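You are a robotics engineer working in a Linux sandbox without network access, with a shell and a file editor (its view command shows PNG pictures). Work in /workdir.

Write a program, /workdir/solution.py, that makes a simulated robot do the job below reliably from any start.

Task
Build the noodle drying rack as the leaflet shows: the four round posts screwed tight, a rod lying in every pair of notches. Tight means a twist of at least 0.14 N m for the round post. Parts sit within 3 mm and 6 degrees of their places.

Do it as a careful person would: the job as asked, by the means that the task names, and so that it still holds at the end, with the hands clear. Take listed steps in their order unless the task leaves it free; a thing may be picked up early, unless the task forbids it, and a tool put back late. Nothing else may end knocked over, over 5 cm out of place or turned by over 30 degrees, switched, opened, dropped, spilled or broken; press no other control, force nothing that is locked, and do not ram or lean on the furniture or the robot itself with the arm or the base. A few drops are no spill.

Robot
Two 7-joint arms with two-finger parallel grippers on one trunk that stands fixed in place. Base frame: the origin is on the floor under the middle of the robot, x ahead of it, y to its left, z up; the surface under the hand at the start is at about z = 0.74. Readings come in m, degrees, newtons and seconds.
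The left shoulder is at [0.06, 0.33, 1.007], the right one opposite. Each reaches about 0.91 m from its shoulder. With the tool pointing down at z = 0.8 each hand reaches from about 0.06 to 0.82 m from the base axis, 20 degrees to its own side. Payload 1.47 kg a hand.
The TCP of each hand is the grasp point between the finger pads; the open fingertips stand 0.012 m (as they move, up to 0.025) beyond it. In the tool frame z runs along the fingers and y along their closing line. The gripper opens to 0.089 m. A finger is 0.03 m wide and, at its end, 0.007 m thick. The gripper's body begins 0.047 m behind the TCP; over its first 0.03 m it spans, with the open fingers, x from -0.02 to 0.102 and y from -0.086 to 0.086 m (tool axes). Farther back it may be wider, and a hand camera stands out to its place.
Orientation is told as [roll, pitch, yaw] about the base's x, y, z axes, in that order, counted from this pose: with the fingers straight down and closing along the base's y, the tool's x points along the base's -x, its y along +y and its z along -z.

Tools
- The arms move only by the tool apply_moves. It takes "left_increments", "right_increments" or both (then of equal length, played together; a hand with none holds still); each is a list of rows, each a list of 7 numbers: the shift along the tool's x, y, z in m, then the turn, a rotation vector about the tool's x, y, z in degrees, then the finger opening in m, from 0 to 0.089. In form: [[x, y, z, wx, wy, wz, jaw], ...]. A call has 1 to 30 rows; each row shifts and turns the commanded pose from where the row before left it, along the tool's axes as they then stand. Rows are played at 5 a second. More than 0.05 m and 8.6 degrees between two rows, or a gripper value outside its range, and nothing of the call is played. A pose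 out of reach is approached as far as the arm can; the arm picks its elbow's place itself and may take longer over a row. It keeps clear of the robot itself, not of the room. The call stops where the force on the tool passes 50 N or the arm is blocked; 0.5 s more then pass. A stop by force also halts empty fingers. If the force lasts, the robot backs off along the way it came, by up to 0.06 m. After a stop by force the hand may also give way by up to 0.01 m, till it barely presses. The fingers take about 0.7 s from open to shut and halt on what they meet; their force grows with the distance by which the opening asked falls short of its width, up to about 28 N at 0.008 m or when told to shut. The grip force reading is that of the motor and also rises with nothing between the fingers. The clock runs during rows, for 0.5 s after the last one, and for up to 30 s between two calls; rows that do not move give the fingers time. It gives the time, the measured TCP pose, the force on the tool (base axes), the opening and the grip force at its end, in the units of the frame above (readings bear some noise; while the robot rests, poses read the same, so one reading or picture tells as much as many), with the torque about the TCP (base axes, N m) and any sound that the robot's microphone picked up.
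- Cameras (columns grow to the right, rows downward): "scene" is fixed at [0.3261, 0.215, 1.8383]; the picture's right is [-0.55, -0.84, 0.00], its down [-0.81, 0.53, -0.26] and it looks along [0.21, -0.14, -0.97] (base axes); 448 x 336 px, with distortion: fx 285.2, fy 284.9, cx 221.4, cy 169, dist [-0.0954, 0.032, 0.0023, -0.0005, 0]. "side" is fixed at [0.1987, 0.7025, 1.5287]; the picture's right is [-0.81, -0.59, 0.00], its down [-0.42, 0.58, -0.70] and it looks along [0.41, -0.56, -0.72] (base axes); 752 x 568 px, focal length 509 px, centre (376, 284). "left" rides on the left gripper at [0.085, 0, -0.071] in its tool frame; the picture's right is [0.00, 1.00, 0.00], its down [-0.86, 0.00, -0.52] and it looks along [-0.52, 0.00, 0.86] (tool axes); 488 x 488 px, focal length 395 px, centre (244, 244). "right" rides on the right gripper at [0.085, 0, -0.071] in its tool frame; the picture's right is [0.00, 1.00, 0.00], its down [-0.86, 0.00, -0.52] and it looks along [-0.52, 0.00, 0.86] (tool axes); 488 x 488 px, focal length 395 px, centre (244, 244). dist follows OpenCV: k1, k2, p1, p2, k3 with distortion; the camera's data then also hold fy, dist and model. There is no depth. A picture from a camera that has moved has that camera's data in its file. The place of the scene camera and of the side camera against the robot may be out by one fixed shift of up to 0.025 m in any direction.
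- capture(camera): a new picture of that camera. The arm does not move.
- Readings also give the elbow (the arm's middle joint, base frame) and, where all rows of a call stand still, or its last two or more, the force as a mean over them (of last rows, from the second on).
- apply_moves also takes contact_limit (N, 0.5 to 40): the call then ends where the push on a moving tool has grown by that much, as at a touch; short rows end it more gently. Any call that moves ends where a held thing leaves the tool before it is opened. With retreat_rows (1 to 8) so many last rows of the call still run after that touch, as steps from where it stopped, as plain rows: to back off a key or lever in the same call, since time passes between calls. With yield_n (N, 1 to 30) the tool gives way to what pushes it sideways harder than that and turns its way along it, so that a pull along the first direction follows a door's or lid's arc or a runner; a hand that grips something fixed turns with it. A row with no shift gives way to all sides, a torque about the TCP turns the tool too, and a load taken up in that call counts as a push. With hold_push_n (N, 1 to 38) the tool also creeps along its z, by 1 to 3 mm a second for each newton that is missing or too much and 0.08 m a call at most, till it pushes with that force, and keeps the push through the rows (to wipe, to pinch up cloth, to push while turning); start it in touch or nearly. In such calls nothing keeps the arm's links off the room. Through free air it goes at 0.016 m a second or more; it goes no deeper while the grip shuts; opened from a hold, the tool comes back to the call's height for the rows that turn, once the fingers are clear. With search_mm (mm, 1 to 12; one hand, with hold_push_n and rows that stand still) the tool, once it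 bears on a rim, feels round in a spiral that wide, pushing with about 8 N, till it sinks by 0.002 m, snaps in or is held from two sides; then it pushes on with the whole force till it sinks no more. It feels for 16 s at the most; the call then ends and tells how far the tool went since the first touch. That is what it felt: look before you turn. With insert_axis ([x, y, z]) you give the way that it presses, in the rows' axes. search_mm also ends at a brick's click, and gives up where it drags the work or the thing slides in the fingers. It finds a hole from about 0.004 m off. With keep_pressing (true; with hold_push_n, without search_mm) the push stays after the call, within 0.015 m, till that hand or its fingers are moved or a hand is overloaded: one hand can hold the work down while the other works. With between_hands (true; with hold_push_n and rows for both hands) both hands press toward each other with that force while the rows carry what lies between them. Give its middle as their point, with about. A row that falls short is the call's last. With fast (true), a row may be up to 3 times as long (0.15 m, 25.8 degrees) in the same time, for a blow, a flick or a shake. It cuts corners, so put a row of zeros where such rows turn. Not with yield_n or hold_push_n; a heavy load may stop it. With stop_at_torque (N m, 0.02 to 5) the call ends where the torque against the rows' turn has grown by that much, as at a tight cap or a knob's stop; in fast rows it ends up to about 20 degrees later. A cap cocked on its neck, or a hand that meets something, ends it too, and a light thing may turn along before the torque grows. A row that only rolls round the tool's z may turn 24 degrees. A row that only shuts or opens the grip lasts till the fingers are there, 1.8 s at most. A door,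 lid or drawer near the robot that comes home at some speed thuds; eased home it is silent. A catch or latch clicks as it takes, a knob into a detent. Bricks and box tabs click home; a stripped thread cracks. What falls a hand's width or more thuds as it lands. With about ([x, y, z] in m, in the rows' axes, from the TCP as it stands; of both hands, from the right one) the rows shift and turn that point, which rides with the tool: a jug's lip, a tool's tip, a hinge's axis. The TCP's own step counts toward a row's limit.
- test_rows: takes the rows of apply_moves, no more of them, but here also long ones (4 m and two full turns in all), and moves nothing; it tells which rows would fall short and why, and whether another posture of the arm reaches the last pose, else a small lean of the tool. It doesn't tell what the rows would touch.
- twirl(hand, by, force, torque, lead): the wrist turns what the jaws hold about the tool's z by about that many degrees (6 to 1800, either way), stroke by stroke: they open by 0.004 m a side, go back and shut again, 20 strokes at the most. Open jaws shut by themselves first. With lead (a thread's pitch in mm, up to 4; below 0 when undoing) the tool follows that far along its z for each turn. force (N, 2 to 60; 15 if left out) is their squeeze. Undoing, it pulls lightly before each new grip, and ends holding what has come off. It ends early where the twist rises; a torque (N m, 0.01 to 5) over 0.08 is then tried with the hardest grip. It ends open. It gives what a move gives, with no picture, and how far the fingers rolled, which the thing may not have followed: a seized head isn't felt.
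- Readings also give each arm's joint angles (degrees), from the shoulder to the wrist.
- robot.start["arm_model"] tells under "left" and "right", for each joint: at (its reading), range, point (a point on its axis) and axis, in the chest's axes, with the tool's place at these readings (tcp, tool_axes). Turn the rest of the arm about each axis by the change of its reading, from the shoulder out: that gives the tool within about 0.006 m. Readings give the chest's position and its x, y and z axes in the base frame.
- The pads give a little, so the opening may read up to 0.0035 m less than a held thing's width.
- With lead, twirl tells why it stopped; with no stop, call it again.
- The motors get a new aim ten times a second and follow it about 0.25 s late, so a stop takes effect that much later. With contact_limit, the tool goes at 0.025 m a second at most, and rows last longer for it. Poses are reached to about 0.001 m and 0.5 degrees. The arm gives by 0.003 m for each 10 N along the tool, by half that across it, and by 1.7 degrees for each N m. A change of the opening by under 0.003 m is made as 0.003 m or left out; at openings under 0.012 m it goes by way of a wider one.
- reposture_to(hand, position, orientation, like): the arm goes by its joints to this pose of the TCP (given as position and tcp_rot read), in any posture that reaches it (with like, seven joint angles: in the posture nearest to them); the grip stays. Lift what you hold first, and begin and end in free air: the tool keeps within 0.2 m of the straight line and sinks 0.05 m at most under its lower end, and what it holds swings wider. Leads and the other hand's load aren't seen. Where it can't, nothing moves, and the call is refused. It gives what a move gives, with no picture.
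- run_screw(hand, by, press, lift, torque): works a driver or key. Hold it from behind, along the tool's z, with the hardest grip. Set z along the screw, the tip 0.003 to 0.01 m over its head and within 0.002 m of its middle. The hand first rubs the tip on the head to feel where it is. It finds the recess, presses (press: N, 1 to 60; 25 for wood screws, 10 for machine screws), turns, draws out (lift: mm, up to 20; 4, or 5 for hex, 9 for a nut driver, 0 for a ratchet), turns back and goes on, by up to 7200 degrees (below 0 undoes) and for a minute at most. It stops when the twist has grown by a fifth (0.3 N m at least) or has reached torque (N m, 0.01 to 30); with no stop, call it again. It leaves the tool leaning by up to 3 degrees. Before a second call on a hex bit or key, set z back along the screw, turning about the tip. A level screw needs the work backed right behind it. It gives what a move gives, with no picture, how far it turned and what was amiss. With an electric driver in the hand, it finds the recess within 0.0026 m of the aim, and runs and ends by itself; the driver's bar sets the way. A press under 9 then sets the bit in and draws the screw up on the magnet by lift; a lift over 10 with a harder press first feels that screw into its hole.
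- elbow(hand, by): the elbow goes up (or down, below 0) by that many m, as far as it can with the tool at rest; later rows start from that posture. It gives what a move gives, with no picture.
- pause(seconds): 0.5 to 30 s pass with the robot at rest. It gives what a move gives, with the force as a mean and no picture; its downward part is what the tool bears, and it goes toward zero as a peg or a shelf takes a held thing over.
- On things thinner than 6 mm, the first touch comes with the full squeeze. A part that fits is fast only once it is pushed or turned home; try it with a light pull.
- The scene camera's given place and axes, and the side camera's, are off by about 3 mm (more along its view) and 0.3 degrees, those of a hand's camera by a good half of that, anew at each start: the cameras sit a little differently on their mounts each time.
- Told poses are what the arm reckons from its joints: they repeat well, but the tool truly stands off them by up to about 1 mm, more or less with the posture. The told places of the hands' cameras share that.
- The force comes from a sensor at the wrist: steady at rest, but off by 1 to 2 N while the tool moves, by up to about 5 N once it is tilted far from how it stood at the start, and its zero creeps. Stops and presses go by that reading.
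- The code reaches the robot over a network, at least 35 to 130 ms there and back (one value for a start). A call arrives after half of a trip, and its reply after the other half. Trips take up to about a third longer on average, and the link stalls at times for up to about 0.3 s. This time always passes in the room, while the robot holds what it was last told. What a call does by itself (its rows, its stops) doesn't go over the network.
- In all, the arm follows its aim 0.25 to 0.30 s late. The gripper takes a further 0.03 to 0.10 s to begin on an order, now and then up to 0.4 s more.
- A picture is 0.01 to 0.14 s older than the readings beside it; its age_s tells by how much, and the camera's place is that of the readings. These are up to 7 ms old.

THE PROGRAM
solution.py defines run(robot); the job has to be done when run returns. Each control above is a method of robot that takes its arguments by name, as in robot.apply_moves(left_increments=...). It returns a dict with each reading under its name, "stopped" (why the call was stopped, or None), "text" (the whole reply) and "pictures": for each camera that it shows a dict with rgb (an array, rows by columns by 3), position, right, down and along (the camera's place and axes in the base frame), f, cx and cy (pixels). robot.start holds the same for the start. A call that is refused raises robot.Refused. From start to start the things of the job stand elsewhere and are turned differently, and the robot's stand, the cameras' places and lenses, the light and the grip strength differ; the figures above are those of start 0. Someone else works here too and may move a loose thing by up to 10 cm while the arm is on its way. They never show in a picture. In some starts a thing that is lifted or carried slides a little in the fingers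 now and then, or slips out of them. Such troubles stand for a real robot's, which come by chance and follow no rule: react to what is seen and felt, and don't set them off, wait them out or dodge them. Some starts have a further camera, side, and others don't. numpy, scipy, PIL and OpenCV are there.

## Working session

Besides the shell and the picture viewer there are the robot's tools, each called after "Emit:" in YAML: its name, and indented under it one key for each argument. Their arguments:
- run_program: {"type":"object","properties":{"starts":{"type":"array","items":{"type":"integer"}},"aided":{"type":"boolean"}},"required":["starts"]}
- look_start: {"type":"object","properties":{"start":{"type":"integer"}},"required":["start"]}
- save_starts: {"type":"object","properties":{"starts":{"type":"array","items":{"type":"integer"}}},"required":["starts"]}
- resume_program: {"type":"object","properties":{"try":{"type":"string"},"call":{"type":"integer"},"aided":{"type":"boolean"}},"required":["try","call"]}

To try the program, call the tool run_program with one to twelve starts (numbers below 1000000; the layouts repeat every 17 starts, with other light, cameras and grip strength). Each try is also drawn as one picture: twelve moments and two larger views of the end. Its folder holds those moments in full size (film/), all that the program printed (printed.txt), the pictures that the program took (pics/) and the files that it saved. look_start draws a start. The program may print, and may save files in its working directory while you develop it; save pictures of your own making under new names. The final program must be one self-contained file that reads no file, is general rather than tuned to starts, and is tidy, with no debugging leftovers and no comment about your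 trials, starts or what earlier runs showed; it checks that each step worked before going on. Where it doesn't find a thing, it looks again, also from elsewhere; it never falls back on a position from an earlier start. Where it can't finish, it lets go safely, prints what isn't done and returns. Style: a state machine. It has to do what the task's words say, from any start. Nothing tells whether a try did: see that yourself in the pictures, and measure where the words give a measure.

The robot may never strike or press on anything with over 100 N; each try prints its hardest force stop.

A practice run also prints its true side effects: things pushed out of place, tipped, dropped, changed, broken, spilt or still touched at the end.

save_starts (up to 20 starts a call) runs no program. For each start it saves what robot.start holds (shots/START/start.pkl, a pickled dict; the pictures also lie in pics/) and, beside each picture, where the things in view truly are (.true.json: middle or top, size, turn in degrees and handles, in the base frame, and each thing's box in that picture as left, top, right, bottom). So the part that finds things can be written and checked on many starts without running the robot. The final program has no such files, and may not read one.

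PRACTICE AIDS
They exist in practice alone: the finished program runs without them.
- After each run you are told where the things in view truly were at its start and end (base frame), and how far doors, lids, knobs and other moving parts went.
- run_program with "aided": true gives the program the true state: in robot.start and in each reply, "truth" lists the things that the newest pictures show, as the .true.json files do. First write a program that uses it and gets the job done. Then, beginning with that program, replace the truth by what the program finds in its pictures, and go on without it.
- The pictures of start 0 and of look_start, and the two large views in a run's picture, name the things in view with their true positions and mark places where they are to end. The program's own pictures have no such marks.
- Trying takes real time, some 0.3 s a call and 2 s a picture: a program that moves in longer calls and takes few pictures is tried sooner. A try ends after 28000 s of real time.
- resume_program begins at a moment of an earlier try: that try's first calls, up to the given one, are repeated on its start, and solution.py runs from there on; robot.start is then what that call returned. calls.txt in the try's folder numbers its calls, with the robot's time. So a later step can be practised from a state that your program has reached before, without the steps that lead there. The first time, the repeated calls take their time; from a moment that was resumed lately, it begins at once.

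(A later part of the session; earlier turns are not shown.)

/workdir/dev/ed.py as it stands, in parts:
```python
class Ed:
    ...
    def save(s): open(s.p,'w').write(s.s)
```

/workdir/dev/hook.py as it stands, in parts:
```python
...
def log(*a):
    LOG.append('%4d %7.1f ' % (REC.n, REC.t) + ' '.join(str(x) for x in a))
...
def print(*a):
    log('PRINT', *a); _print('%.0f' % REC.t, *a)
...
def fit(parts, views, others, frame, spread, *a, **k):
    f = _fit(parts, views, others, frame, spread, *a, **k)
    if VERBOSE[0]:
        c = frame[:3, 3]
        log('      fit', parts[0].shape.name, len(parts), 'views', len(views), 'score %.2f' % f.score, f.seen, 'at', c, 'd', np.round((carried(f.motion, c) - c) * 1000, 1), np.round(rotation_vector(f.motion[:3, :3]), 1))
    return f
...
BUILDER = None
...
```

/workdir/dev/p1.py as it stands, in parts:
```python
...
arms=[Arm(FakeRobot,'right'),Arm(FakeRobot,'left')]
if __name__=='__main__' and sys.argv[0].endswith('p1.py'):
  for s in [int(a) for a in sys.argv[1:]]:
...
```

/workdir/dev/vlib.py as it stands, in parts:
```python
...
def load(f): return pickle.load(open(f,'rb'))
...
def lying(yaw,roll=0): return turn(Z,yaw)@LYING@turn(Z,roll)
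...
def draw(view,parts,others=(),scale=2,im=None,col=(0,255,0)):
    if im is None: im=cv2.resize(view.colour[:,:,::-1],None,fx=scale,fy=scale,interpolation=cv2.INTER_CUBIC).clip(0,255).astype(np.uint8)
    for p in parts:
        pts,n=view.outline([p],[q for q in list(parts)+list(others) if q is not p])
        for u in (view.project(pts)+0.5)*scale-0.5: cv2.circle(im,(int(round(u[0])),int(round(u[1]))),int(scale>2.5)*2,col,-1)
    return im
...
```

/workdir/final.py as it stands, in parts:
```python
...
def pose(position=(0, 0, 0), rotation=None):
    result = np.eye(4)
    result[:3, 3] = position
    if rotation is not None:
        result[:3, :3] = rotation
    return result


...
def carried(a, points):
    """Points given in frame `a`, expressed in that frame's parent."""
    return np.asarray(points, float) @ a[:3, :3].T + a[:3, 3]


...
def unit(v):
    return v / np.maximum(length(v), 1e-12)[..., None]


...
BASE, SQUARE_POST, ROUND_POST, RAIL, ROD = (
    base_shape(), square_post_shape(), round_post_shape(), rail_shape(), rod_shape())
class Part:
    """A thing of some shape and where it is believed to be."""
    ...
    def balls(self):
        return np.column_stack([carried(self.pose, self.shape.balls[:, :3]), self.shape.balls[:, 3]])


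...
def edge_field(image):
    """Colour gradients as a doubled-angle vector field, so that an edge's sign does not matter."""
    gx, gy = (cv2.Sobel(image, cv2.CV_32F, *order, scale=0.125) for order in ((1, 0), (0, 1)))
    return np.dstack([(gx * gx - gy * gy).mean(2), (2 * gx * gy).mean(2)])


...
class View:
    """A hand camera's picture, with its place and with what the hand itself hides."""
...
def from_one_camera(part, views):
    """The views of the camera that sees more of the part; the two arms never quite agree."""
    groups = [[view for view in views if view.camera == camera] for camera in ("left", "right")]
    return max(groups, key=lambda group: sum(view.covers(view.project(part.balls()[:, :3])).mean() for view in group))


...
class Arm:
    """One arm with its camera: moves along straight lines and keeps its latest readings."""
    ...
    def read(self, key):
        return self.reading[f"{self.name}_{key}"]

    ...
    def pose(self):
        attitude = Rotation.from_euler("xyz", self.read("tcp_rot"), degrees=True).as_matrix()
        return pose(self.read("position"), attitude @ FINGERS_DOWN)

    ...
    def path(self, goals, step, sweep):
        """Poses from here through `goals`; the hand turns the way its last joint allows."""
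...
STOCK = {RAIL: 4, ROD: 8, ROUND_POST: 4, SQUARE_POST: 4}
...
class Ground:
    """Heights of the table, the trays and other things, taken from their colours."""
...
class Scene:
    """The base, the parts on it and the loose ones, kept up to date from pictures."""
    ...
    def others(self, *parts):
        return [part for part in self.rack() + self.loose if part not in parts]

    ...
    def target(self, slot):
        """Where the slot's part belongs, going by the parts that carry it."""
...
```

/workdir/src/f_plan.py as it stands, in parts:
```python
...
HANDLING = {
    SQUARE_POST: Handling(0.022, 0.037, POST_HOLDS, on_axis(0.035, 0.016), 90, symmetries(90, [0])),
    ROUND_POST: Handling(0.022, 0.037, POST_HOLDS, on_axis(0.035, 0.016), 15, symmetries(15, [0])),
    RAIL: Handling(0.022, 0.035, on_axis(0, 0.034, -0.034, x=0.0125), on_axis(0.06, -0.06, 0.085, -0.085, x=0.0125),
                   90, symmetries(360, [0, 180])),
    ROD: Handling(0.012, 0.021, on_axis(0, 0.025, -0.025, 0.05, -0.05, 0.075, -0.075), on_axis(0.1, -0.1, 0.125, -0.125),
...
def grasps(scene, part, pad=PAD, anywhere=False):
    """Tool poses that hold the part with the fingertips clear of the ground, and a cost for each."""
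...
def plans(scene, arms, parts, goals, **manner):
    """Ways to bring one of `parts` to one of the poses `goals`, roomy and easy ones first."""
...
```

```bash
cd /workdir; dev/lg 022_start118 643 653 200; cat > dev/r1.py <<'E'
"""r1.py run upto -> pickles the builder's scene at that call into /tmp/scene_<run>.pkl"""
import sys; sys.path.insert(0,'/workdir/dev')
import replay,pickle,numpy as np
run,upto=sys.argv[1],int(sys.argv[2])
m,robot=replay.load('/workdir/runs/'+run,upto=upto)
m.run(robot,dump=False)
sc=m.BUILDER.scene
P=lambda p:(p.shape.name,p.pose) if p else None
pickle.dump(dict(base=sc.base.pose,loose=[P(p) for p in sc.loose],slots=[(P(s.part),s.tight) for s in sc.slots],holders=sc.holders,ground=sc.ground.__dict__,
  arms={a.name:(a.mount,a.balance,a.aim,{k:v for k,v in a.reading.items() if k!='pictures'}) for a in m.BUILDER.arms}),open(f'/workdir/dev/sc_{run}_{upto}.pkl','wb'))
E
(python3 dev/r1.py 022_start115 728 | tail -3) & (python3 dev/r1.py 022_start116 236 | tail -3); wait; cat dev/vlib.py | head -30
```

```text
 643 1227.1 APPROACH right step 5 round post at [-0.125 -0.085 0.111]
 643 1227.1 plan right [ 0.7405 -0.4697 0.8116] cost 4.1 lean [ 7.8963 -1.3093] [7.1892 3.3488] grip [-0.0109 -0. 0.0922] CARRY
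 644 1231.8 r 18 p [0.7383 -0.4694 0.9107] [-0.1 8.0 168.8] F [0.2 -0.1 -0.6] T [-0.01 0.0 0.01] w 0.0372 j [-8 -6 -3] 
 645 1231.8 fit round post 1 views 1 score 0.90 87 at [ 0.7405 -0.4697 0.8116] d [-0.1 -0.1 0.1] [-0.1 0. -0. ]
 645 1231.8 GRASP right step 5 round post at [-0.125 -0.085 0.111]
 646 1236.4 r 19 p [0.7388 -0.4692 0.8417] [-0.1 8.0 168.8] F [0.0 0.3 -0.1] T [-0.06 -0.03 0.0] w 0.0372 j [-8 -6 -3] cl4.0 
 647 1236.4 fit round post 1 views 1 score 0.90 87 at [ 0.7404 -0.4698 0.8118] d [0.1 0.1 0.3] [-0.1 0. -0. ]
 648 1237.6 r 1 p [0.7388 -0.4692 0.842] [-0.1 8.0 168.8] F [0.0 0.5 -0.2] T [-0.06 -0.02 -0.01] w 0.0216 j [-8 -6 -3] 
 649 1238.8 r 3 p [0.7385 -0.469 0.8765] [-0.1 8.0 168.8] F [0.0 0.4 -0.8] T [-0.06 -0.02 -0.01] w 0.0216 j [-8 -6 -3] 
 649 1238.8 CARRY right step 5 round post at [-0.125 -0.085 0.111]
 650 1242.7 r 16 p [0.6607 -0.36 1.0171] [-0.4 7.8 -179.8] F [0.1 0.3 -0.2] T [-0.06 -0.01 -0.01] w 0.0216 j [-1 -2 -4] 
 651 1246.1 r 15 p [0.5061 -0.1451 1.0165] [-0.1 7.8 -157.1] F [0.3 0.3 -0.5] T [-0.04 0.01 0.01] w 0.0 j [12 10 -1] stopped in row 14 (right hand): the held thing left the tool; the commanded pose is
 651 1246.1 PRINT stopped while trying to bring it over its place and look at both: stopped in row 14 (right hand): the held thing left the tool; the commanded pose is now the measured one
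 651 1246.1 RECOVER right step 5 round post at [-0.125 -0.085 0.111]
 652 1247.1 r 2 p [0.5062 -0.145 1.0166] [-0.1 7.7 -157.1] F [0.3 0.2 -0.5] T [-0.03 0.02 0.0] w 0.0 j [12 10 -1] 
 652 1247.1 PRINT a round post slipped out of the fingers
 653 1248.0 r 1 p [0.5062 -0.145 1.0165] [-0.1 7.7 -157.1] F [0.3 0.2 -0.4] T [-0.02 0.02 0.01] w 0.0147 j [12 10 -1] 
1533 step 7, rod at [0.0, 0.051, 0.228] on the base: no way to get a part there
sim 1533s real 97s cpu 100s calls 729 surveys 2 halts 0 shifts 0 twists [0.21, 0.23, 0.23, 0.27]
395 a square post slipped out of the fingers
441 step 2, square post at [0.125, 0.085, 0.0] on the base: no way to get a part there
sim 441s real 105s cpu 106s calls 237 surveys 4 halts 2 shifts 2 twists []
import pickle,sys,os,time,glob
for _f in ('a_head','b_parts','c_vision','c2_search','d_arm','e_scene','f_plan','g_states'):
    if os.path.exists(f'/workdir/src/{_f}.py'): exec(compile(open(f'/workdir/src/{_f}.py').read(),_f,'exec'))
np.set_printoptions(precision=4,suppress=True,linewidth=170)
def load(f): return pickle.load(open(f,'rb'))
def mkview(p,mount=np.eye(4),bal=np.ones(3)): return View(p,[fingers(p['tool'],p['width'])],p.get('arm','left'),mount,bal)
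def lying(yaw,roll=0): return turn(Z,yaw)@LYING@turn(Z,roll)
def true_parts(T):
    P=[]
    for t in T:
        c=np.array(t['centre'])
        if 'base' in t['name']: P.append(Part(BASE,pose([c[0],c[1],BASE_TOP],turn(Z,t['yaw']))))
        elif 'square' in t['name']:
            P.append(Part(SQUARE_POST,pose([c[0],c[1],TRAY+TENON],turn(Z,t['yaw'])))); P.append(Part(ROUND_POST,pose([c[0]-0.053,c[1],TRAY])))
        elif 'rail' in t['name']:
            R=lying(t['yaw']+90,0 if c[2]>0.755 else 90); P.append(Part(RAIL,pose(c-0.0125*R[:,0],R)))
        elif 'rod' in t['name']: P.append(Part(ROD,pose(c,lying(t['yaw']))))
    return P
def draw(view,parts,others=(),scale=2,im=None,col=(0,255,0)):
    if im is None: im=cv2.resize(view.colour[:,:,::-1],None,fx=scale,fy=scale,interpolation=cv2.INTER_CUBIC).clip(0,255).astype(np.uint8)
    for p in parts:
        pts,n=view.outline([p],[q for q in list(parts)+list(others) if q is not p])
        for u in (view.project(pts)+0.5)*scale-0.5: cv2.circle(im,(int(round(u[0])),int(round(u[1]))),int(scale>2.5)*2,col,-1)
    return im
def save(f,ims,cols):
    ims=list(ims)
    while len(ims)%cols: ims.append(ims[0]*0)
    if os.path.exists(f): os.remove(f)
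    cv2.imwrite(f,np.vstack([np.hstack(ims[i:i+cols]) for i in range(0,len(ims),cols)]))
```

```bash
cd /workdir; cat > dev/slib.py <<'E'
exec(open('/workdir/dev/vlib.py').read())
SH={s.name:s for s in (BASE,SQUARE_POST,ROUND_POST,RAIL,ROD)}
class FakeRobot: start={'left_width':0.089,'right_width':0.089,'left_tcp_rot':[0,0,0],'right_tcp_rot':[0,0,0],'left_position':[.4,.1,1.1],'right_position':[.4,-.1,1.1]}
arms=[Arm(FakeRobot,'right'),Arm(FakeRobot,'left')]
def saved_scene(name):
    d=load(f'/workdir/dev/sc_{name}.pkl'); sc=Scene(); sc.base=Part(BASE,d['base']); sc.loose=[Part(SH[n],p) for n,p in d['loose']]; sc.holders=d['holders']
    sc.ground=Ground.__new__(Ground); sc.ground.__dict__=d['ground']
    for s,(p,t) in zip(sc.slots,d['slots']):
        if p: s.part=Part(SH[p[0]],p[1]); s.tight=t
    return sc
def scene_of(s):
    b,L,h,g=load('/workdir/dev/scenes.pkl')[s]; sc=Scene(); sc.base=Part(BASE,b); sc.loose=[Part(SH[n],p) for n,p in L]; sc.holders=h
    sc.ground=Ground.__new__(Ground); sc.ground.__dict__=g; return sc
def plot(sc,f='v/a.png',extra=()):
    S=4; h=sc.ground.heights
    im=np.dstack([np.where(h>0.75,60,np.where(h>0.741,150,200))]*3).astype(np.uint8); im=cv2.resize(im,None,fx=2,fy=2,interpolation=cv2.INTER_NEAREST)
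    px=lambda p:(int((p[1]+0.76)/0.001),int((p[0]-0.24)/0.001))
    cv2.polylines(im,[np.array([px(carried(sc.base.pose,(x*.15,y*.11,0))) for x,y in ((1,1),(1,-1),(-1,-1),(-1,1))])],True,(0,0,0))
    cv2.line(im,px((sc.ground.edge,-1)),px((sc.ground.edge,1)),(255,0,0))
    for b in sc.holders: cv2.circle(im,px(b),int(b[3]*1000),(255,255,0),1)
    for p in sc.others(sc.base)+list(extra):
        for b in p.balls(): cv2.circle(im,px(b),int(b[3]*1000),(0,0,255) if p in sc.loose else (0,160,0) if p in extra else (0,90,160),1)
    if os.path.exists(f): os.remove(f)
    cv2.imwrite(f,im[::-1,::-1])
E
cat > /tmp/a.py <<'E'
exec(open('/workdir/dev/slib.py').read())
sc=saved_scene('022_start115_728'); plot(sc)
rod=sc.loose[0]; print(rod.pose, len(grasps(sc,rod)[0]))
sl=sc.slots[-1]; goals=sc.target(sl)@HANDLING[ROD].symmetries
print(len(list(itertools.islice(plans(sc,arms,[rod],goals),30))))
E
python3 /tmp/a.py
```

```text
[[ 0.0001  0.9999  0.0122  0.6238]
 [ 0.0159 -0.0122  0.9998  0.0602]
 [ 0.9999  0.0001 -0.0159  0.7549]
 [ 0.      0.      0.      1.    ]] 0
0
```

View /workdir/v/a.png

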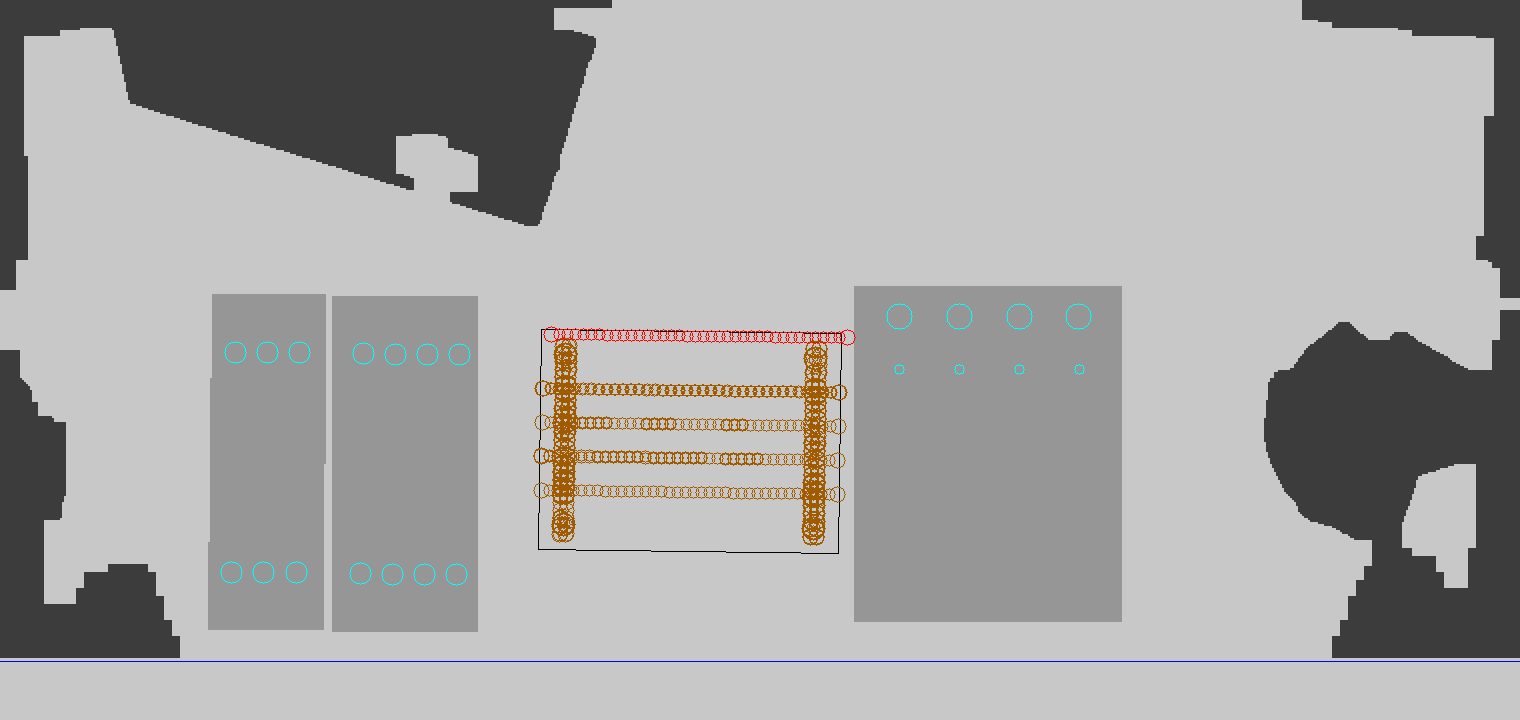

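```bash
cd /workdir; grep -n "found rod\|searched rod\|PRINT" runs/022_start115/log.txt | cut -c1-200 | head -20; grep -n "found rod\|searched rod\|PRINT" runs/022_start125/log.txt | cut -c1-200 | head -40; for r in 114 116 117 118 127 129 130; do echo $r; grep "found rod" runs/022_start$r/log.txt | head -8 | awk '{printf "%s ", $NF}'; echo; done; cat dev/c1.py
```

```text
75:  52    94.5       found rod [0.4961 0.3983 0.762 ] axis [ 0.9998 -0.0136  0.0143] x [-0.0143  0.0001  0.9999] 0.59
76:  52    94.5       found rod [0.4975 0.4945 0.7615] axis [ 0.9998 -0.0146  0.0153] x [-0.0153  0.0001  0.9999] 0.58
77:  52    94.5       found rod [0.4979 0.5264 0.7632] axis [ 0.9997 -0.0162  0.0194] x [-0.0194  0.0002  0.9998] 0.57
78:  52    94.5       found rod [0.4957 0.3341 0.7623] axis [ 0.9999 -0.0119  0.0099] x [-0.0099  0.0001  1.    ] 0.56
79:  52    94.5       found rod [0.4971 0.4623 0.762 ] axis [ 0.9998 -0.0141  0.0115] x [-0.0115  0.0001  0.9999] 0.56
80:  52    94.5       found rod [0.6241 0.0618 0.7549] axis [ 0.0106  0.9998 -0.0159] x [0.0001 0.0159 0.9999] 0.51
81:  52    94.5       found rod [0.4958 0.3663 0.7614] axis [ 0.9998 -0.0128  0.0161] x [-0.0161  0.0001  0.9999] 0.53
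82:  52    94.5       found rod [0.495  0.302  0.7619] axis [ 0.9998 -0.0109  0.0146] x [-0.0146  0.0001  0.9999] 0.53
83:  52    94.5       searched rod [0.747] 9s
1216: 728  1533.3 PRINT step 7, rod at [0.0, 0.051, 0.228] on the base: no way to get a part there
1274: 764  1583.0       found rod [0.6227 0.092  0.7668] axis [ 0.012   0.9999 -0.0012] x [-0.0001  0.0012  1.    ] 0.40
1275: 764  1583.0       searched rod [0.747] 5s
1278: 764  1583.0 PRINT step 7, rod at [0.0, 0.051, 0.228] on the base: no way to get a part there
1335: 801  1647.2 PRINT step 7, rod at [0.0, 0.051, 0.228] on the base: no way to get a part there
1423: 859  1737.4 PRINT step 7, rod at [0.0, 0.051, 0.228] on the base: no way to get a part there
1483: 898  1801.7 PRINT not done: step 7, rod at [0.0, 0.051, 0.228] on the base is missing
72:  52    98.3       found rod [0.5784 0.3294 0.7629] axis [0.9999 0.014  0.0036] x [-0.0036 -0.0001  1.    ] 0.52
73:  52    98.3       found rod [0.5774 0.3936 0.7621] axis [0.9999 0.0146 0.0024] x [-0.0024 -0.      1.    ] 0.51
74:  52    98.3       found rod [0.5775 0.3613 0.762 ] axis [0.9999 0.0141 0.0073] x [-0.0073 -0.0001  1.    ] 0.50
75:  52    98.3       found rod [0.577  0.4257 0.7621] axis [0.9999 0.0145 0.0033] x [-0.0033 -0.      1.    ] 0.48
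76:  52    98.3       found rod [0.576  0.4897 0.7624] axis [0.9999 0.0139 0.0071] x [-0.0071 -0.0001  1.    ] 0.48
77:  52    98.3       found rod [0.5768 0.4576 0.7625] axis [0.9999 0.0145 0.0013] x [-0.0013 -0.      1.    ] 0.47
78:  52    98.3       found rod [0.5786 0.2976 0.7633] axis [0.9999 0.0132 0.0062] x [-0.0062 -0.      1.    ] 0.45
79:  52    98.3       searched rod [0.747] 11s
90:  52    98.3       searched rod [0.744, 0.766] 7s
91:  52    98.3       searched rod [0.745, 0.766] 44s
92:  52    98.3 PRINT not found: {'rod': 1}
173:  89   179.8       searched rod [0.747] 5s
174:  89   179.8       searched rod [0.744, 0.766] 9s
175:  89   179.8       searched rod [0.745, 0.766] 45s
176:  89   179.8 PRINT not found: {'rod': 1}
258: 126   258.1       found rod [0.5751 0.5221 0.7594] axis [ 0.9999  0.0144 -0.0042] x [0.0042 0.     1.    ] 0.47
259: 126   258.1       searched rod [0.747] 3s
1229: 746  1551.6 PRINT stopped while trying to take the part: the fingers met something on the way down
1381: 813  1645.5 PRINT stopped while trying to take the part: the fingers met something on the way down
1478: 858  1716.5 PRINT stopped while trying to take the part: the fingers met something on the way down
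1890:1065  2113.1 PRINT the rack is built
114
0.59 0.59 0.58 0.58 0.57 0.57 0.56 0.52 
116
0.57 0.56 0.55 0.55 0.54 0.53 0.51 0.50 
117
0.69 0.68 0.66 0.63 0.63 0.62 0.61 0.58 
118
0.70 0.69 0.69 0.68 0.67 0.64 0.64 0.64 
127
0.77 0.77 0.75 0.75 0.74 0.72 0.72 0.71 
129
0.60 0.60 0.59 0.59 0.58 0.56 0.56 0.55 
130
0.69 0.68 0.67 0.65 0.65 0.64 0.61 0.58 
# replays runs and collects the pixel colours at parts in has_its_colour calls that passed the edge fit
import sys; sys.path.insert(0,'dev')
import replay, numpy as np, pickle, io, contextlib
run=sys.argv[1]; upto=int(sys.argv[2])
m,rob=replay.load('runs/'+run,upto=upto)
OUT=[]
orig=m.has_its_colour
def hic(part,views,others):
    r=orig(part,views,others)
    cols=[]
    for view in views:
        balls = part.balls()[part.shape.balls[:, 3] > 0.005]
        points = balls[:, :3] + balls[:, 3:] * m.unit(view.pose[:3, 3] - balls[:, :3])
        points = points[view.covers(view.project(points))]
        points = points[view.unhidden(points, view.in_hand + others, 0.002)]
        if len(points): cols.append((view.camera,m.sampled(view.colour, view.project(points)[None])[0]))
    sc=m._fit([part],views,others,m.pose(part.middle),[1e-4]*3+[0]*3).score
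    OUT.append((rob.i,part.shape.name,part.middle,r,sc,cols)); return r
m.has_its_colour=hic
with contextlib.redirect_stdout(io.StringIO()): m.run(rob,dump=False)
pickle.dump((OUT,{a.name:a.balance for a in m.BUILDER.arms}),open(f'/tmp/col_{run}.pkl','wb')); print(run,len(OUT))
```

```bash
cd /workdir; cat > dev/r2.py <<'E'
"""r2.py run upto -> pickles every take_stock call (scene before, views) into dev/ts_<run>_<call>.pkl"""
import sys; sys.path.insert(0,'/workdir/dev')
import replay,pickle,numpy as np,io,contextlib,cv2
run,upto=sys.argv[1],int(sys.argv[2])
m,robot=replay.load('/workdir/runs/'+run,upto=upto)
P=lambda p:(p.shape.name,p.pose) if p else None
vi=m.View.__init__
def init(s,picture,in_hand,camera,mount,balance):
    vi(s,picture,in_hand,camera,mount,balance); s.src=({**picture,'rgb':cv2.imencode('.png',picture['rgb'])[1]},in_hand[0].pose,in_hand[0].opening,camera,mount,balance)
m.View.__init__=init
fi=m.fingers
def fingers(tool,opening):
    p=fi(tool,opening); p.opening=opening; return p
m.fingers=fingers
ts=m.Scene.take_stock
def take(sc,views):
    d=dict(base=sc.base.pose,loose=[P(p) for p in sc.loose],slots=[(P(s.part),s.tight) for s in sc.slots],holders=sc.holders,ground=sc.ground and sc.ground.__dict__,views=[v.src for v in views])
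    pickle.dump(d,open(f'/workdir/dev/ts_{run}_{robot.i}.pkl','wb'))
    if robot.i>=upto: raise KeyboardInterrupt
    ts(sc,views)
m.Scene.take_stock=take
with contextlib.redirect_stdout(io.StringIO()): m.run(robot,dump=False)
E
cat >> dev/slib.py <<'E'
def stock_case(name):
    d=load(f'/workdir/dev/ts_{name}.pkl'); sc=Scene(); sc.base=Part(BASE,d['base']); sc.loose=[Part(SH[n],p) for n,p in d['loose']]; sc.holders=d['holders']
    if d['ground']: sc.ground=Ground.__new__(Ground); sc.ground.__dict__=d['ground']
    for s,(p,t) in zip(sc.slots,d['slots']):
        if p: s.part=Part(SH[p[0]],p[1]); s.tight=t
    return sc,[View({**p,'rgb':cv2.imdecode(p['rgb'],1)},[fingers(t,w)],c,m,b) for p,t,w,c,m,b in d['views']]
E
for r in 115 125 114 116 117 118 127 129 130; do n=$(grep -m1 "searched" runs/022_start$r/log.txt | awk '{print $1}'); echo "022_start$r $n"; done | xargs -P2 -L1 python3 dev/r2.py; ls dev/ts_*
cat > /tmp/a.py <<'E'
exec(open('/workdir/dev/slib.py').read())
ims=[]
for name,c,yaw in (('022_start125_52',(0.576,0.523,0.762),0.83),('022_start115_52',(0.497,0.431,0.762),-0.8)):
    sc,V=stock_case(name); rod=Part(ROD,pose(c,lying(yaw)))
    G=from_one_camera(rod,V)
    for v in G:
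        f=fit([rod],[v],[],pose(rod.middle),[.002]*3+[.5]*3); print(name,v.pose[:3,3],'%.2f'%f.score,f.seen,f.motion[:3,3])
    print(fit([rod],G,[],pose(rod.middle),[.002]*3+[.5]*3)[1:3])
    for v in G[:2]: ims.append(draw(v,[rod],scale=2))
save('v/a.png',ims,2)
E
python3 /tmp/a.py
```

```text
dev/ts_022_start114_52.pkl
dev/ts_022_start115_52.pkl
dev/ts_022_start116_51.pkl
dev/ts_022_start117_52.pkl
dev/ts_022_start118_50.pkl
dev/ts_022_start125_52.pkl
dev/ts_022_start127_52.pkl
dev/ts_022_start129_51.pkl
dev/ts_022_start130_51.pkl
022_start125_52 [0.4987 0.4596 1.1909] 0.41 217 [-0.0008 -0.0013 -0.0008]
022_start125_52 [0.7073 0.4609 1.1915] 0.51 230 [-0.0009 -0.0015 -0.001 ]
022_start125_52 [0.7091 0.2601 1.1909] 0.64 35 [-0.0009  0.0011  0.0006]
022_start125_52 [0.4982 0.2604 1.1909] 0.50 56 [-0.0061  0.0022  0.0023]
022_start125_52 [0.4974 0.0599 1.1897] 0.00 0 [0. 0. 0.]
022_start125_52 [0.7096 0.0589 1.1903] 0.00 0 [0. 0. 0.]
(np.float64(0.4318381120920358), 554)
022_start115_52 [0.5049 0.4599 1.1951] 0.53 241 [ 0.0004 -0.0012 -0.0008]
022_start115_52 [0.7125 0.461  1.1962] 0.52 163 [-0.0007 -0.0025 -0.0003]
022_start115_52 [0.7131 0.2597 1.1944] 0.63 106 [-0.0001 -0.0003 -0.0005]
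022_start115_52 [0.5034 0.2591 1.195 ] 0.52 160 [-0.0005  0.0003 -0.0006]
022_start115_52 [0.5038 0.0576 1.1946] 0.00 0 [0. 0. 0.]
022_start115_52 [0.7135 0.058  1.1942] 0.00 0 [0. 0. 0.]
(np.float64(0.505905229686049), 670)
```

View /workdir/v/a.png

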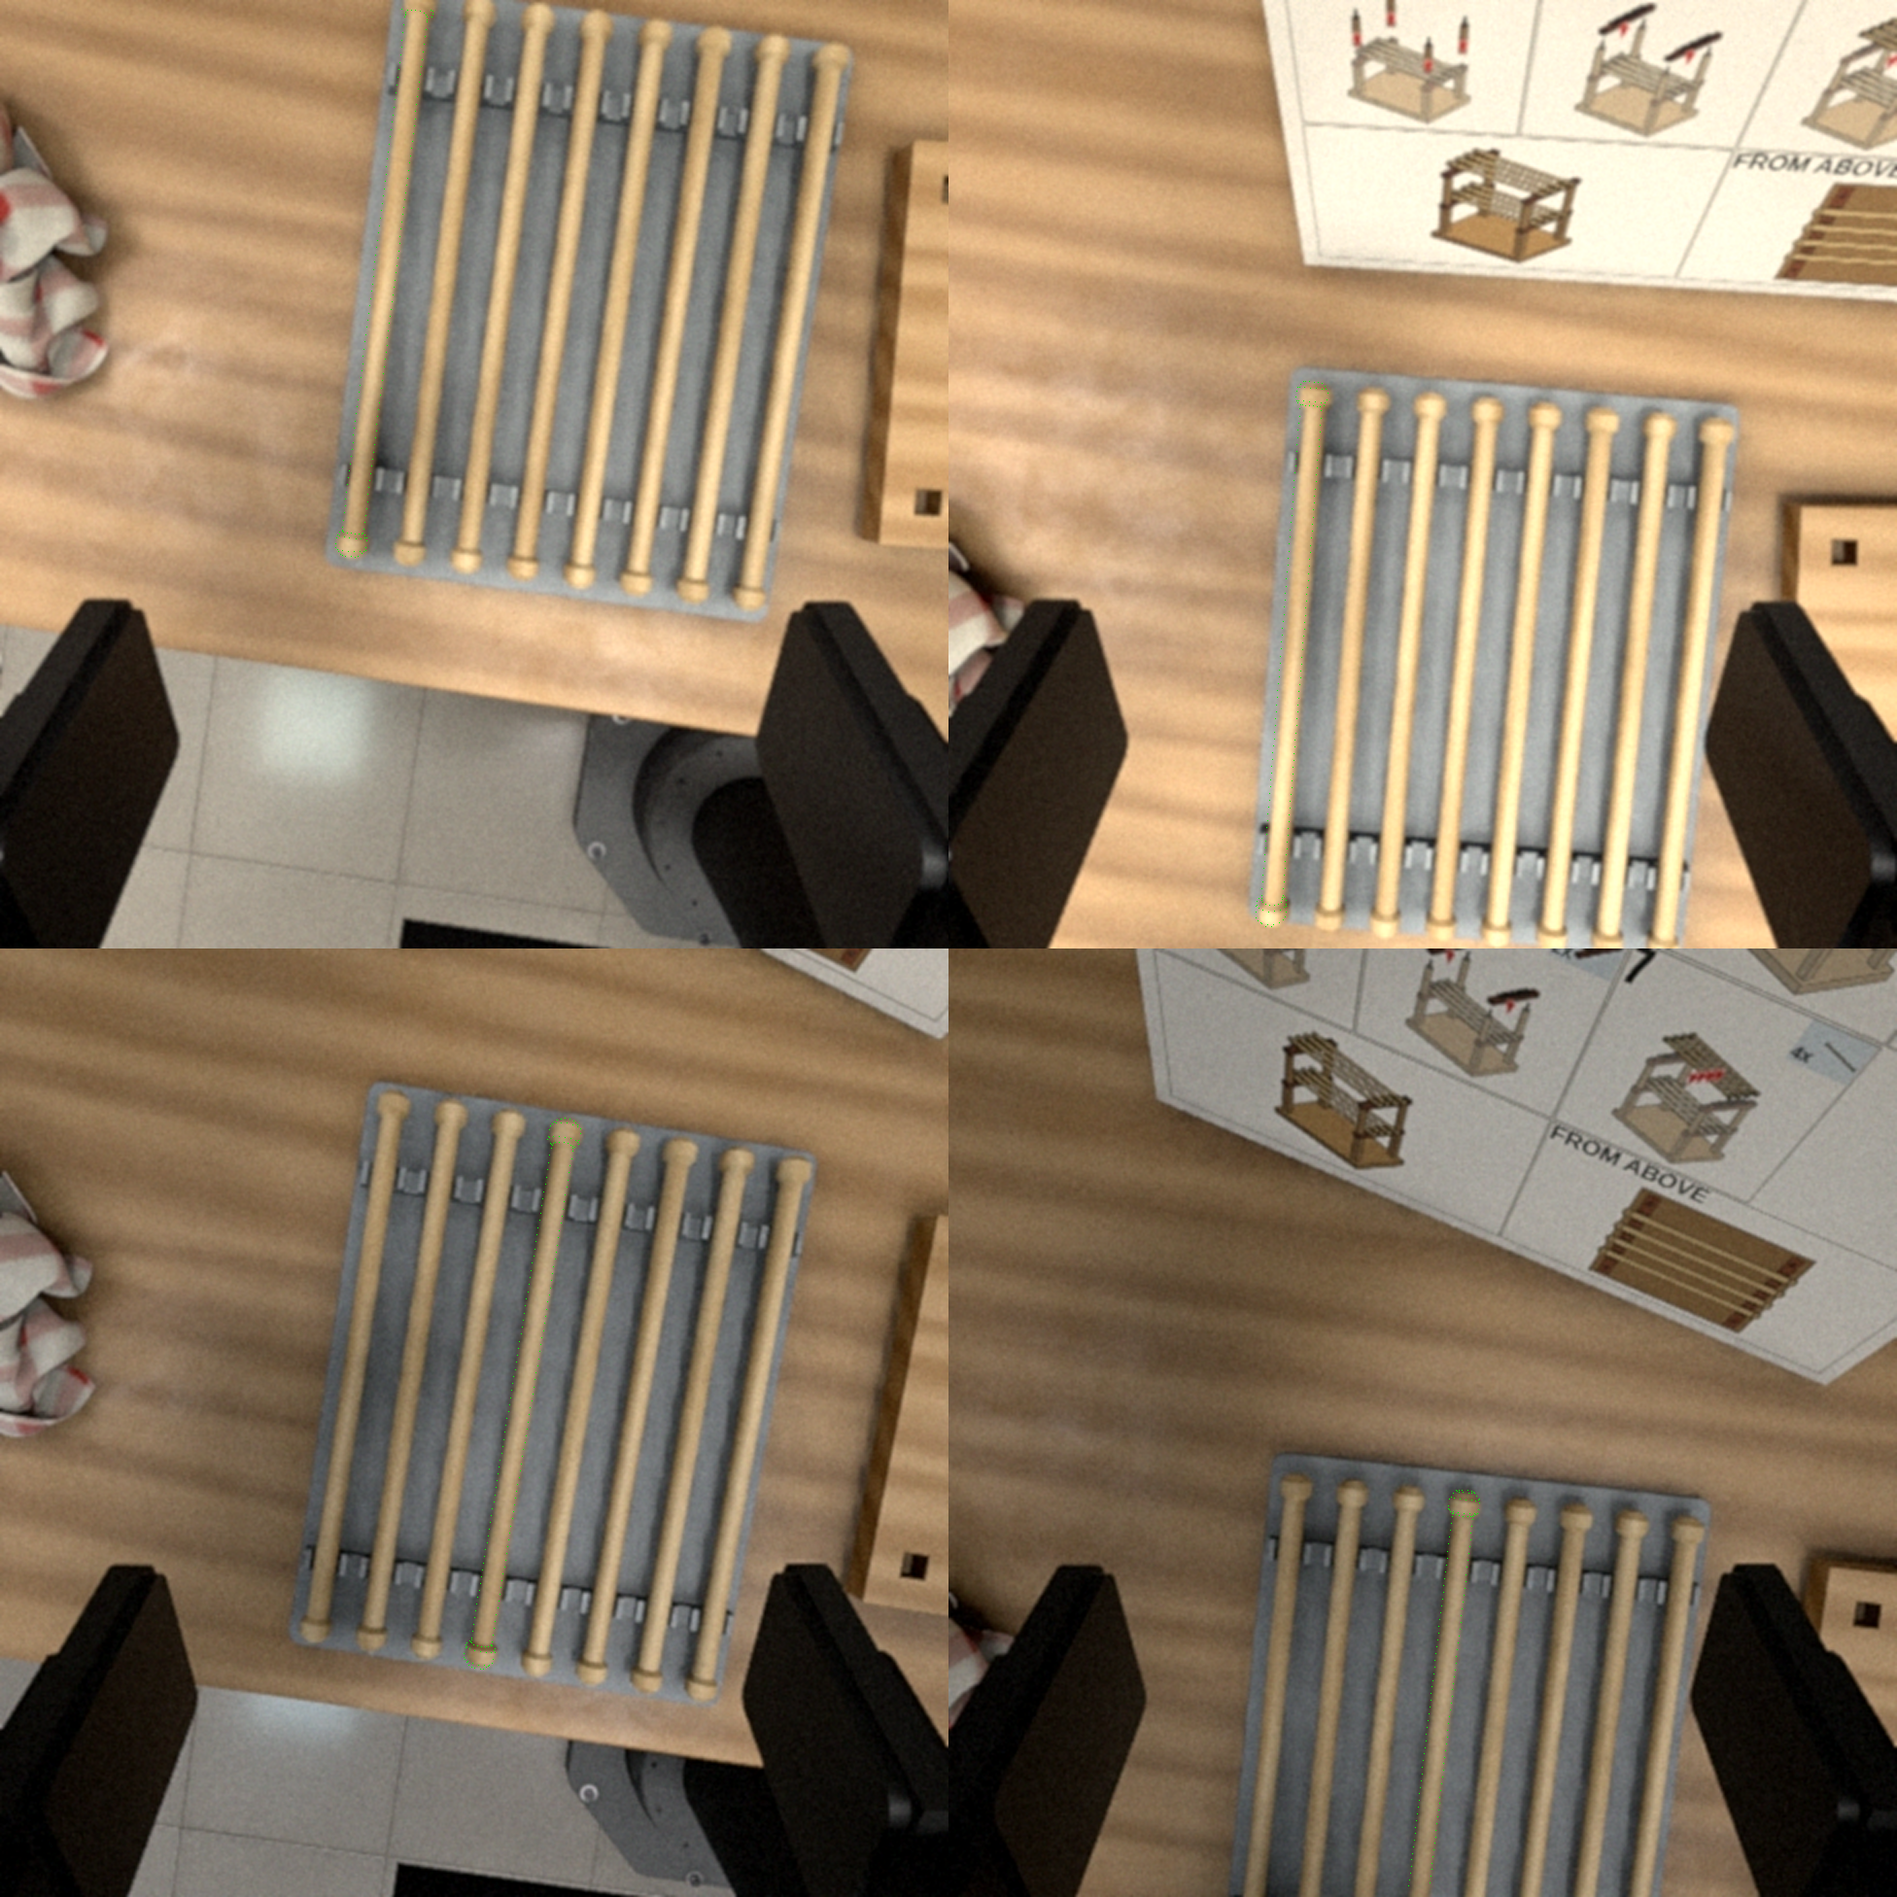

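```bash
cd /workdir; cat > dev/s1.py <<'E'
exec(open('/workdir/dev/slib.py').read())
import re
def true_of(run):
    # parts as found at the first survey, from the log
    P=[]
    for l in open(f'/workdir/runs/{run}/log.txt'):
        m=re.match(r'\s*(\d+)\s+[\d.]+\s+found (.*?) \[(.*?)\] axis \[(.*?)\] x \[(.*?)\]',l)
        if m and int(m[1])<60:
            sh=SH[m[2]]; c,z,x=[np.array(m[k].split(),float) for k in (3,4,5)]; z=unit(z); x=unit(x-z*(x@z))
            R=np.column_stack([x,np.cross(z,x),z]); P.append(Part(sh,pose(c-R@sh.balls[:,:3].mean(0),R)))
    return P
def refield(v,w,rgb=1.0):
    doubled = cv2.GaussianBlur(cv2.resize(v.colour, None, fx=2, fy=2, interpolation=cv2.INTER_CUBIC),(0,0),1.3)
    q=(doubled[...,0]-doubled[...,2])/(doubled[...,0]+doubled[...,2]+40)
    L=cv2.resize(v.light,None,fx=2,fy=2)
    v.field=4*(rgb**2*edge_field(doubled)+edge_field(np.dstack([q,q]))*(w*L[...,None])**2)
if __name__=='__main__' and sys.argv[0].endswith('s1.py'):
  for name in sys.argv[1:]:
    sc,V=stock_case(name); P=true_of(name.rsplit('_',1)[0]); sc.loose=P
    for w,g in ((0,1),(1,1),(1.5,1),(2.2,1),(1.5,0.7)):
        for v in V: refield(v,w,g)
        out=f'{name} w{w} g{g} '
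        for sh in STOCK:
            s=[fit([p],from_one_camera(p,V),sc.others(p),pose(p.middle),[.001]*3+[.4]*3).score for p in P if p.shape is sh]
            out+=sh.name[:3]+' '+' '.join('%.0f'%(100*x) for x in sorted(s))+' | '
        print(out+'base %.0f'%(100*fit([sc.base],from_one_camera(sc.base,V),P,sc.base.pose,[.001]*3+[.4]*3).score),flush=True)
E
python3 dev/s1.py 022_start125_52 022_start115_52 022_start116_51 022_start127_52
```

```text
022_start125_52 w0 g1 rai 72 74 74 76 | rod 45 47 48 48 50 51 52 | rou 78 78 79 83 | squ 67 67 68 68 | base 73
022_start125_52 w1 g1 rai 73 74 74 77 | rod 52 54 55 55 55 58 58 | rou 80 80 82 85 | squ 67 68 68 70 | base 73
022_start125_52 w1.5 g1 rai 72 74 74 77 | rod 60 61 61 62 63 64 64 | rou 80 81 83 86 | squ 67 68 68 70 | base 74
022_start125_52 w2.2 g1 rai 71 73 73 75 | rod 68 69 69 70 71 71 71 | rou 80 80 82 85 | squ 66 67 67 71 | base 75
022_start125_52 w1.5 g0.7 rai 69 71 71 72 | rod 65 66 66 67 67 68 68 | rou 78 78 80 82 | squ 63 65 66 67 | base 69
022_start115_52 w0 g1 rai 78 78 79 81 | rod 53 53 53 56 56 57 58 59 | rou 82 84 85 86 | squ 68 71 73 77 | base 79
022_start115_52 w1 g1 rai 78 78 79 82 | rod 56 59 60 62 63 64 65 66 | rou 84 85 87 88 | squ 69 72 74 78 | base 80
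022_start115_52 w1.5 g1 rai 77 78 79 82 | rod 56 67 68 68 69 70 71 73 | rou 85 85 88 89 | squ 70 72 73 78 | base 81
022_start115_52 w2.2 g1 rai 75 76 78 81 | rod 54 75 76 77 77 77 78 78 | rou 83 84 86 87 | squ 68 71 72 77 | base 82
022_start115_52 w1.5 g0.7 rai 74 74 76 79 | rod 51 72 73 74 74 74 75 75 | rou 82 82 84 86 | squ 66 68 69 75 | base 78
022_start116_51 w0 g1 rai 75 76 77 78 | rod 50 51 53 54 55 55 56 57 | rou 79 79 80 82 | squ 68 71 71 73 | base 75
022_start116_51 w1 g1 rai 75 75 77 80 | rod 54 58 60 61 61 63 64 65 | rou 80 83 84 84 | squ 68 71 73 74 | base 76
022_start116_51 w1.5 g1 rai 74 75 77 80 | rod 64 67 68 68 71 71 72 73 | rou 81 84 85 86 | squ 69 69 73 74 | base 76
022_start116_51 w2.2 g1 rai 73 75 76 81 | rod 77 77 78 79 80 80 81 82 | rou 79 82 84 85 | squ 68 69 72 74 | base 76
022_start116_51 w1.5 g0.7 rai 71 73 74 79 | rod 74 74 74 75 77 77 78 79 | rou 77 81 82 83 | squ 65 66 70 71 | base 72
022_start127_52 w0 g1 rai 75 77 78 81 | rod 71 72 72 74 75 75 77 77 | rou 79 80 80 82 | squ 68 74 75 77 | base 81
022_start127_52 w1 g1 rai 76 78 78 82 | rod 76 76 77 78 79 79 80 80 | rou 82 83 83 84 | squ 71 73 76 79 | base 81
022_start127_52 w1.5 g1 rai 75 77 78 82 | rod 80 80 80 82 82 82 82 83 | rou 83 83 84 85 | squ 72 73 77 79 | base 81
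022_start127_52 w2.2 g1 rai 73 75 77 81 | rod 82 83 83 83 83 84 84 84 | rou 83 83 84 85 | squ 70 70 77 78 | base 82
022_start127_52 w1.5 g0.7 rai 72 74 75 79 | rod 80 80 81 81 81 82 82 82 | rou 80 82 82 83 | squ 68 69 74 76 | base 79
```

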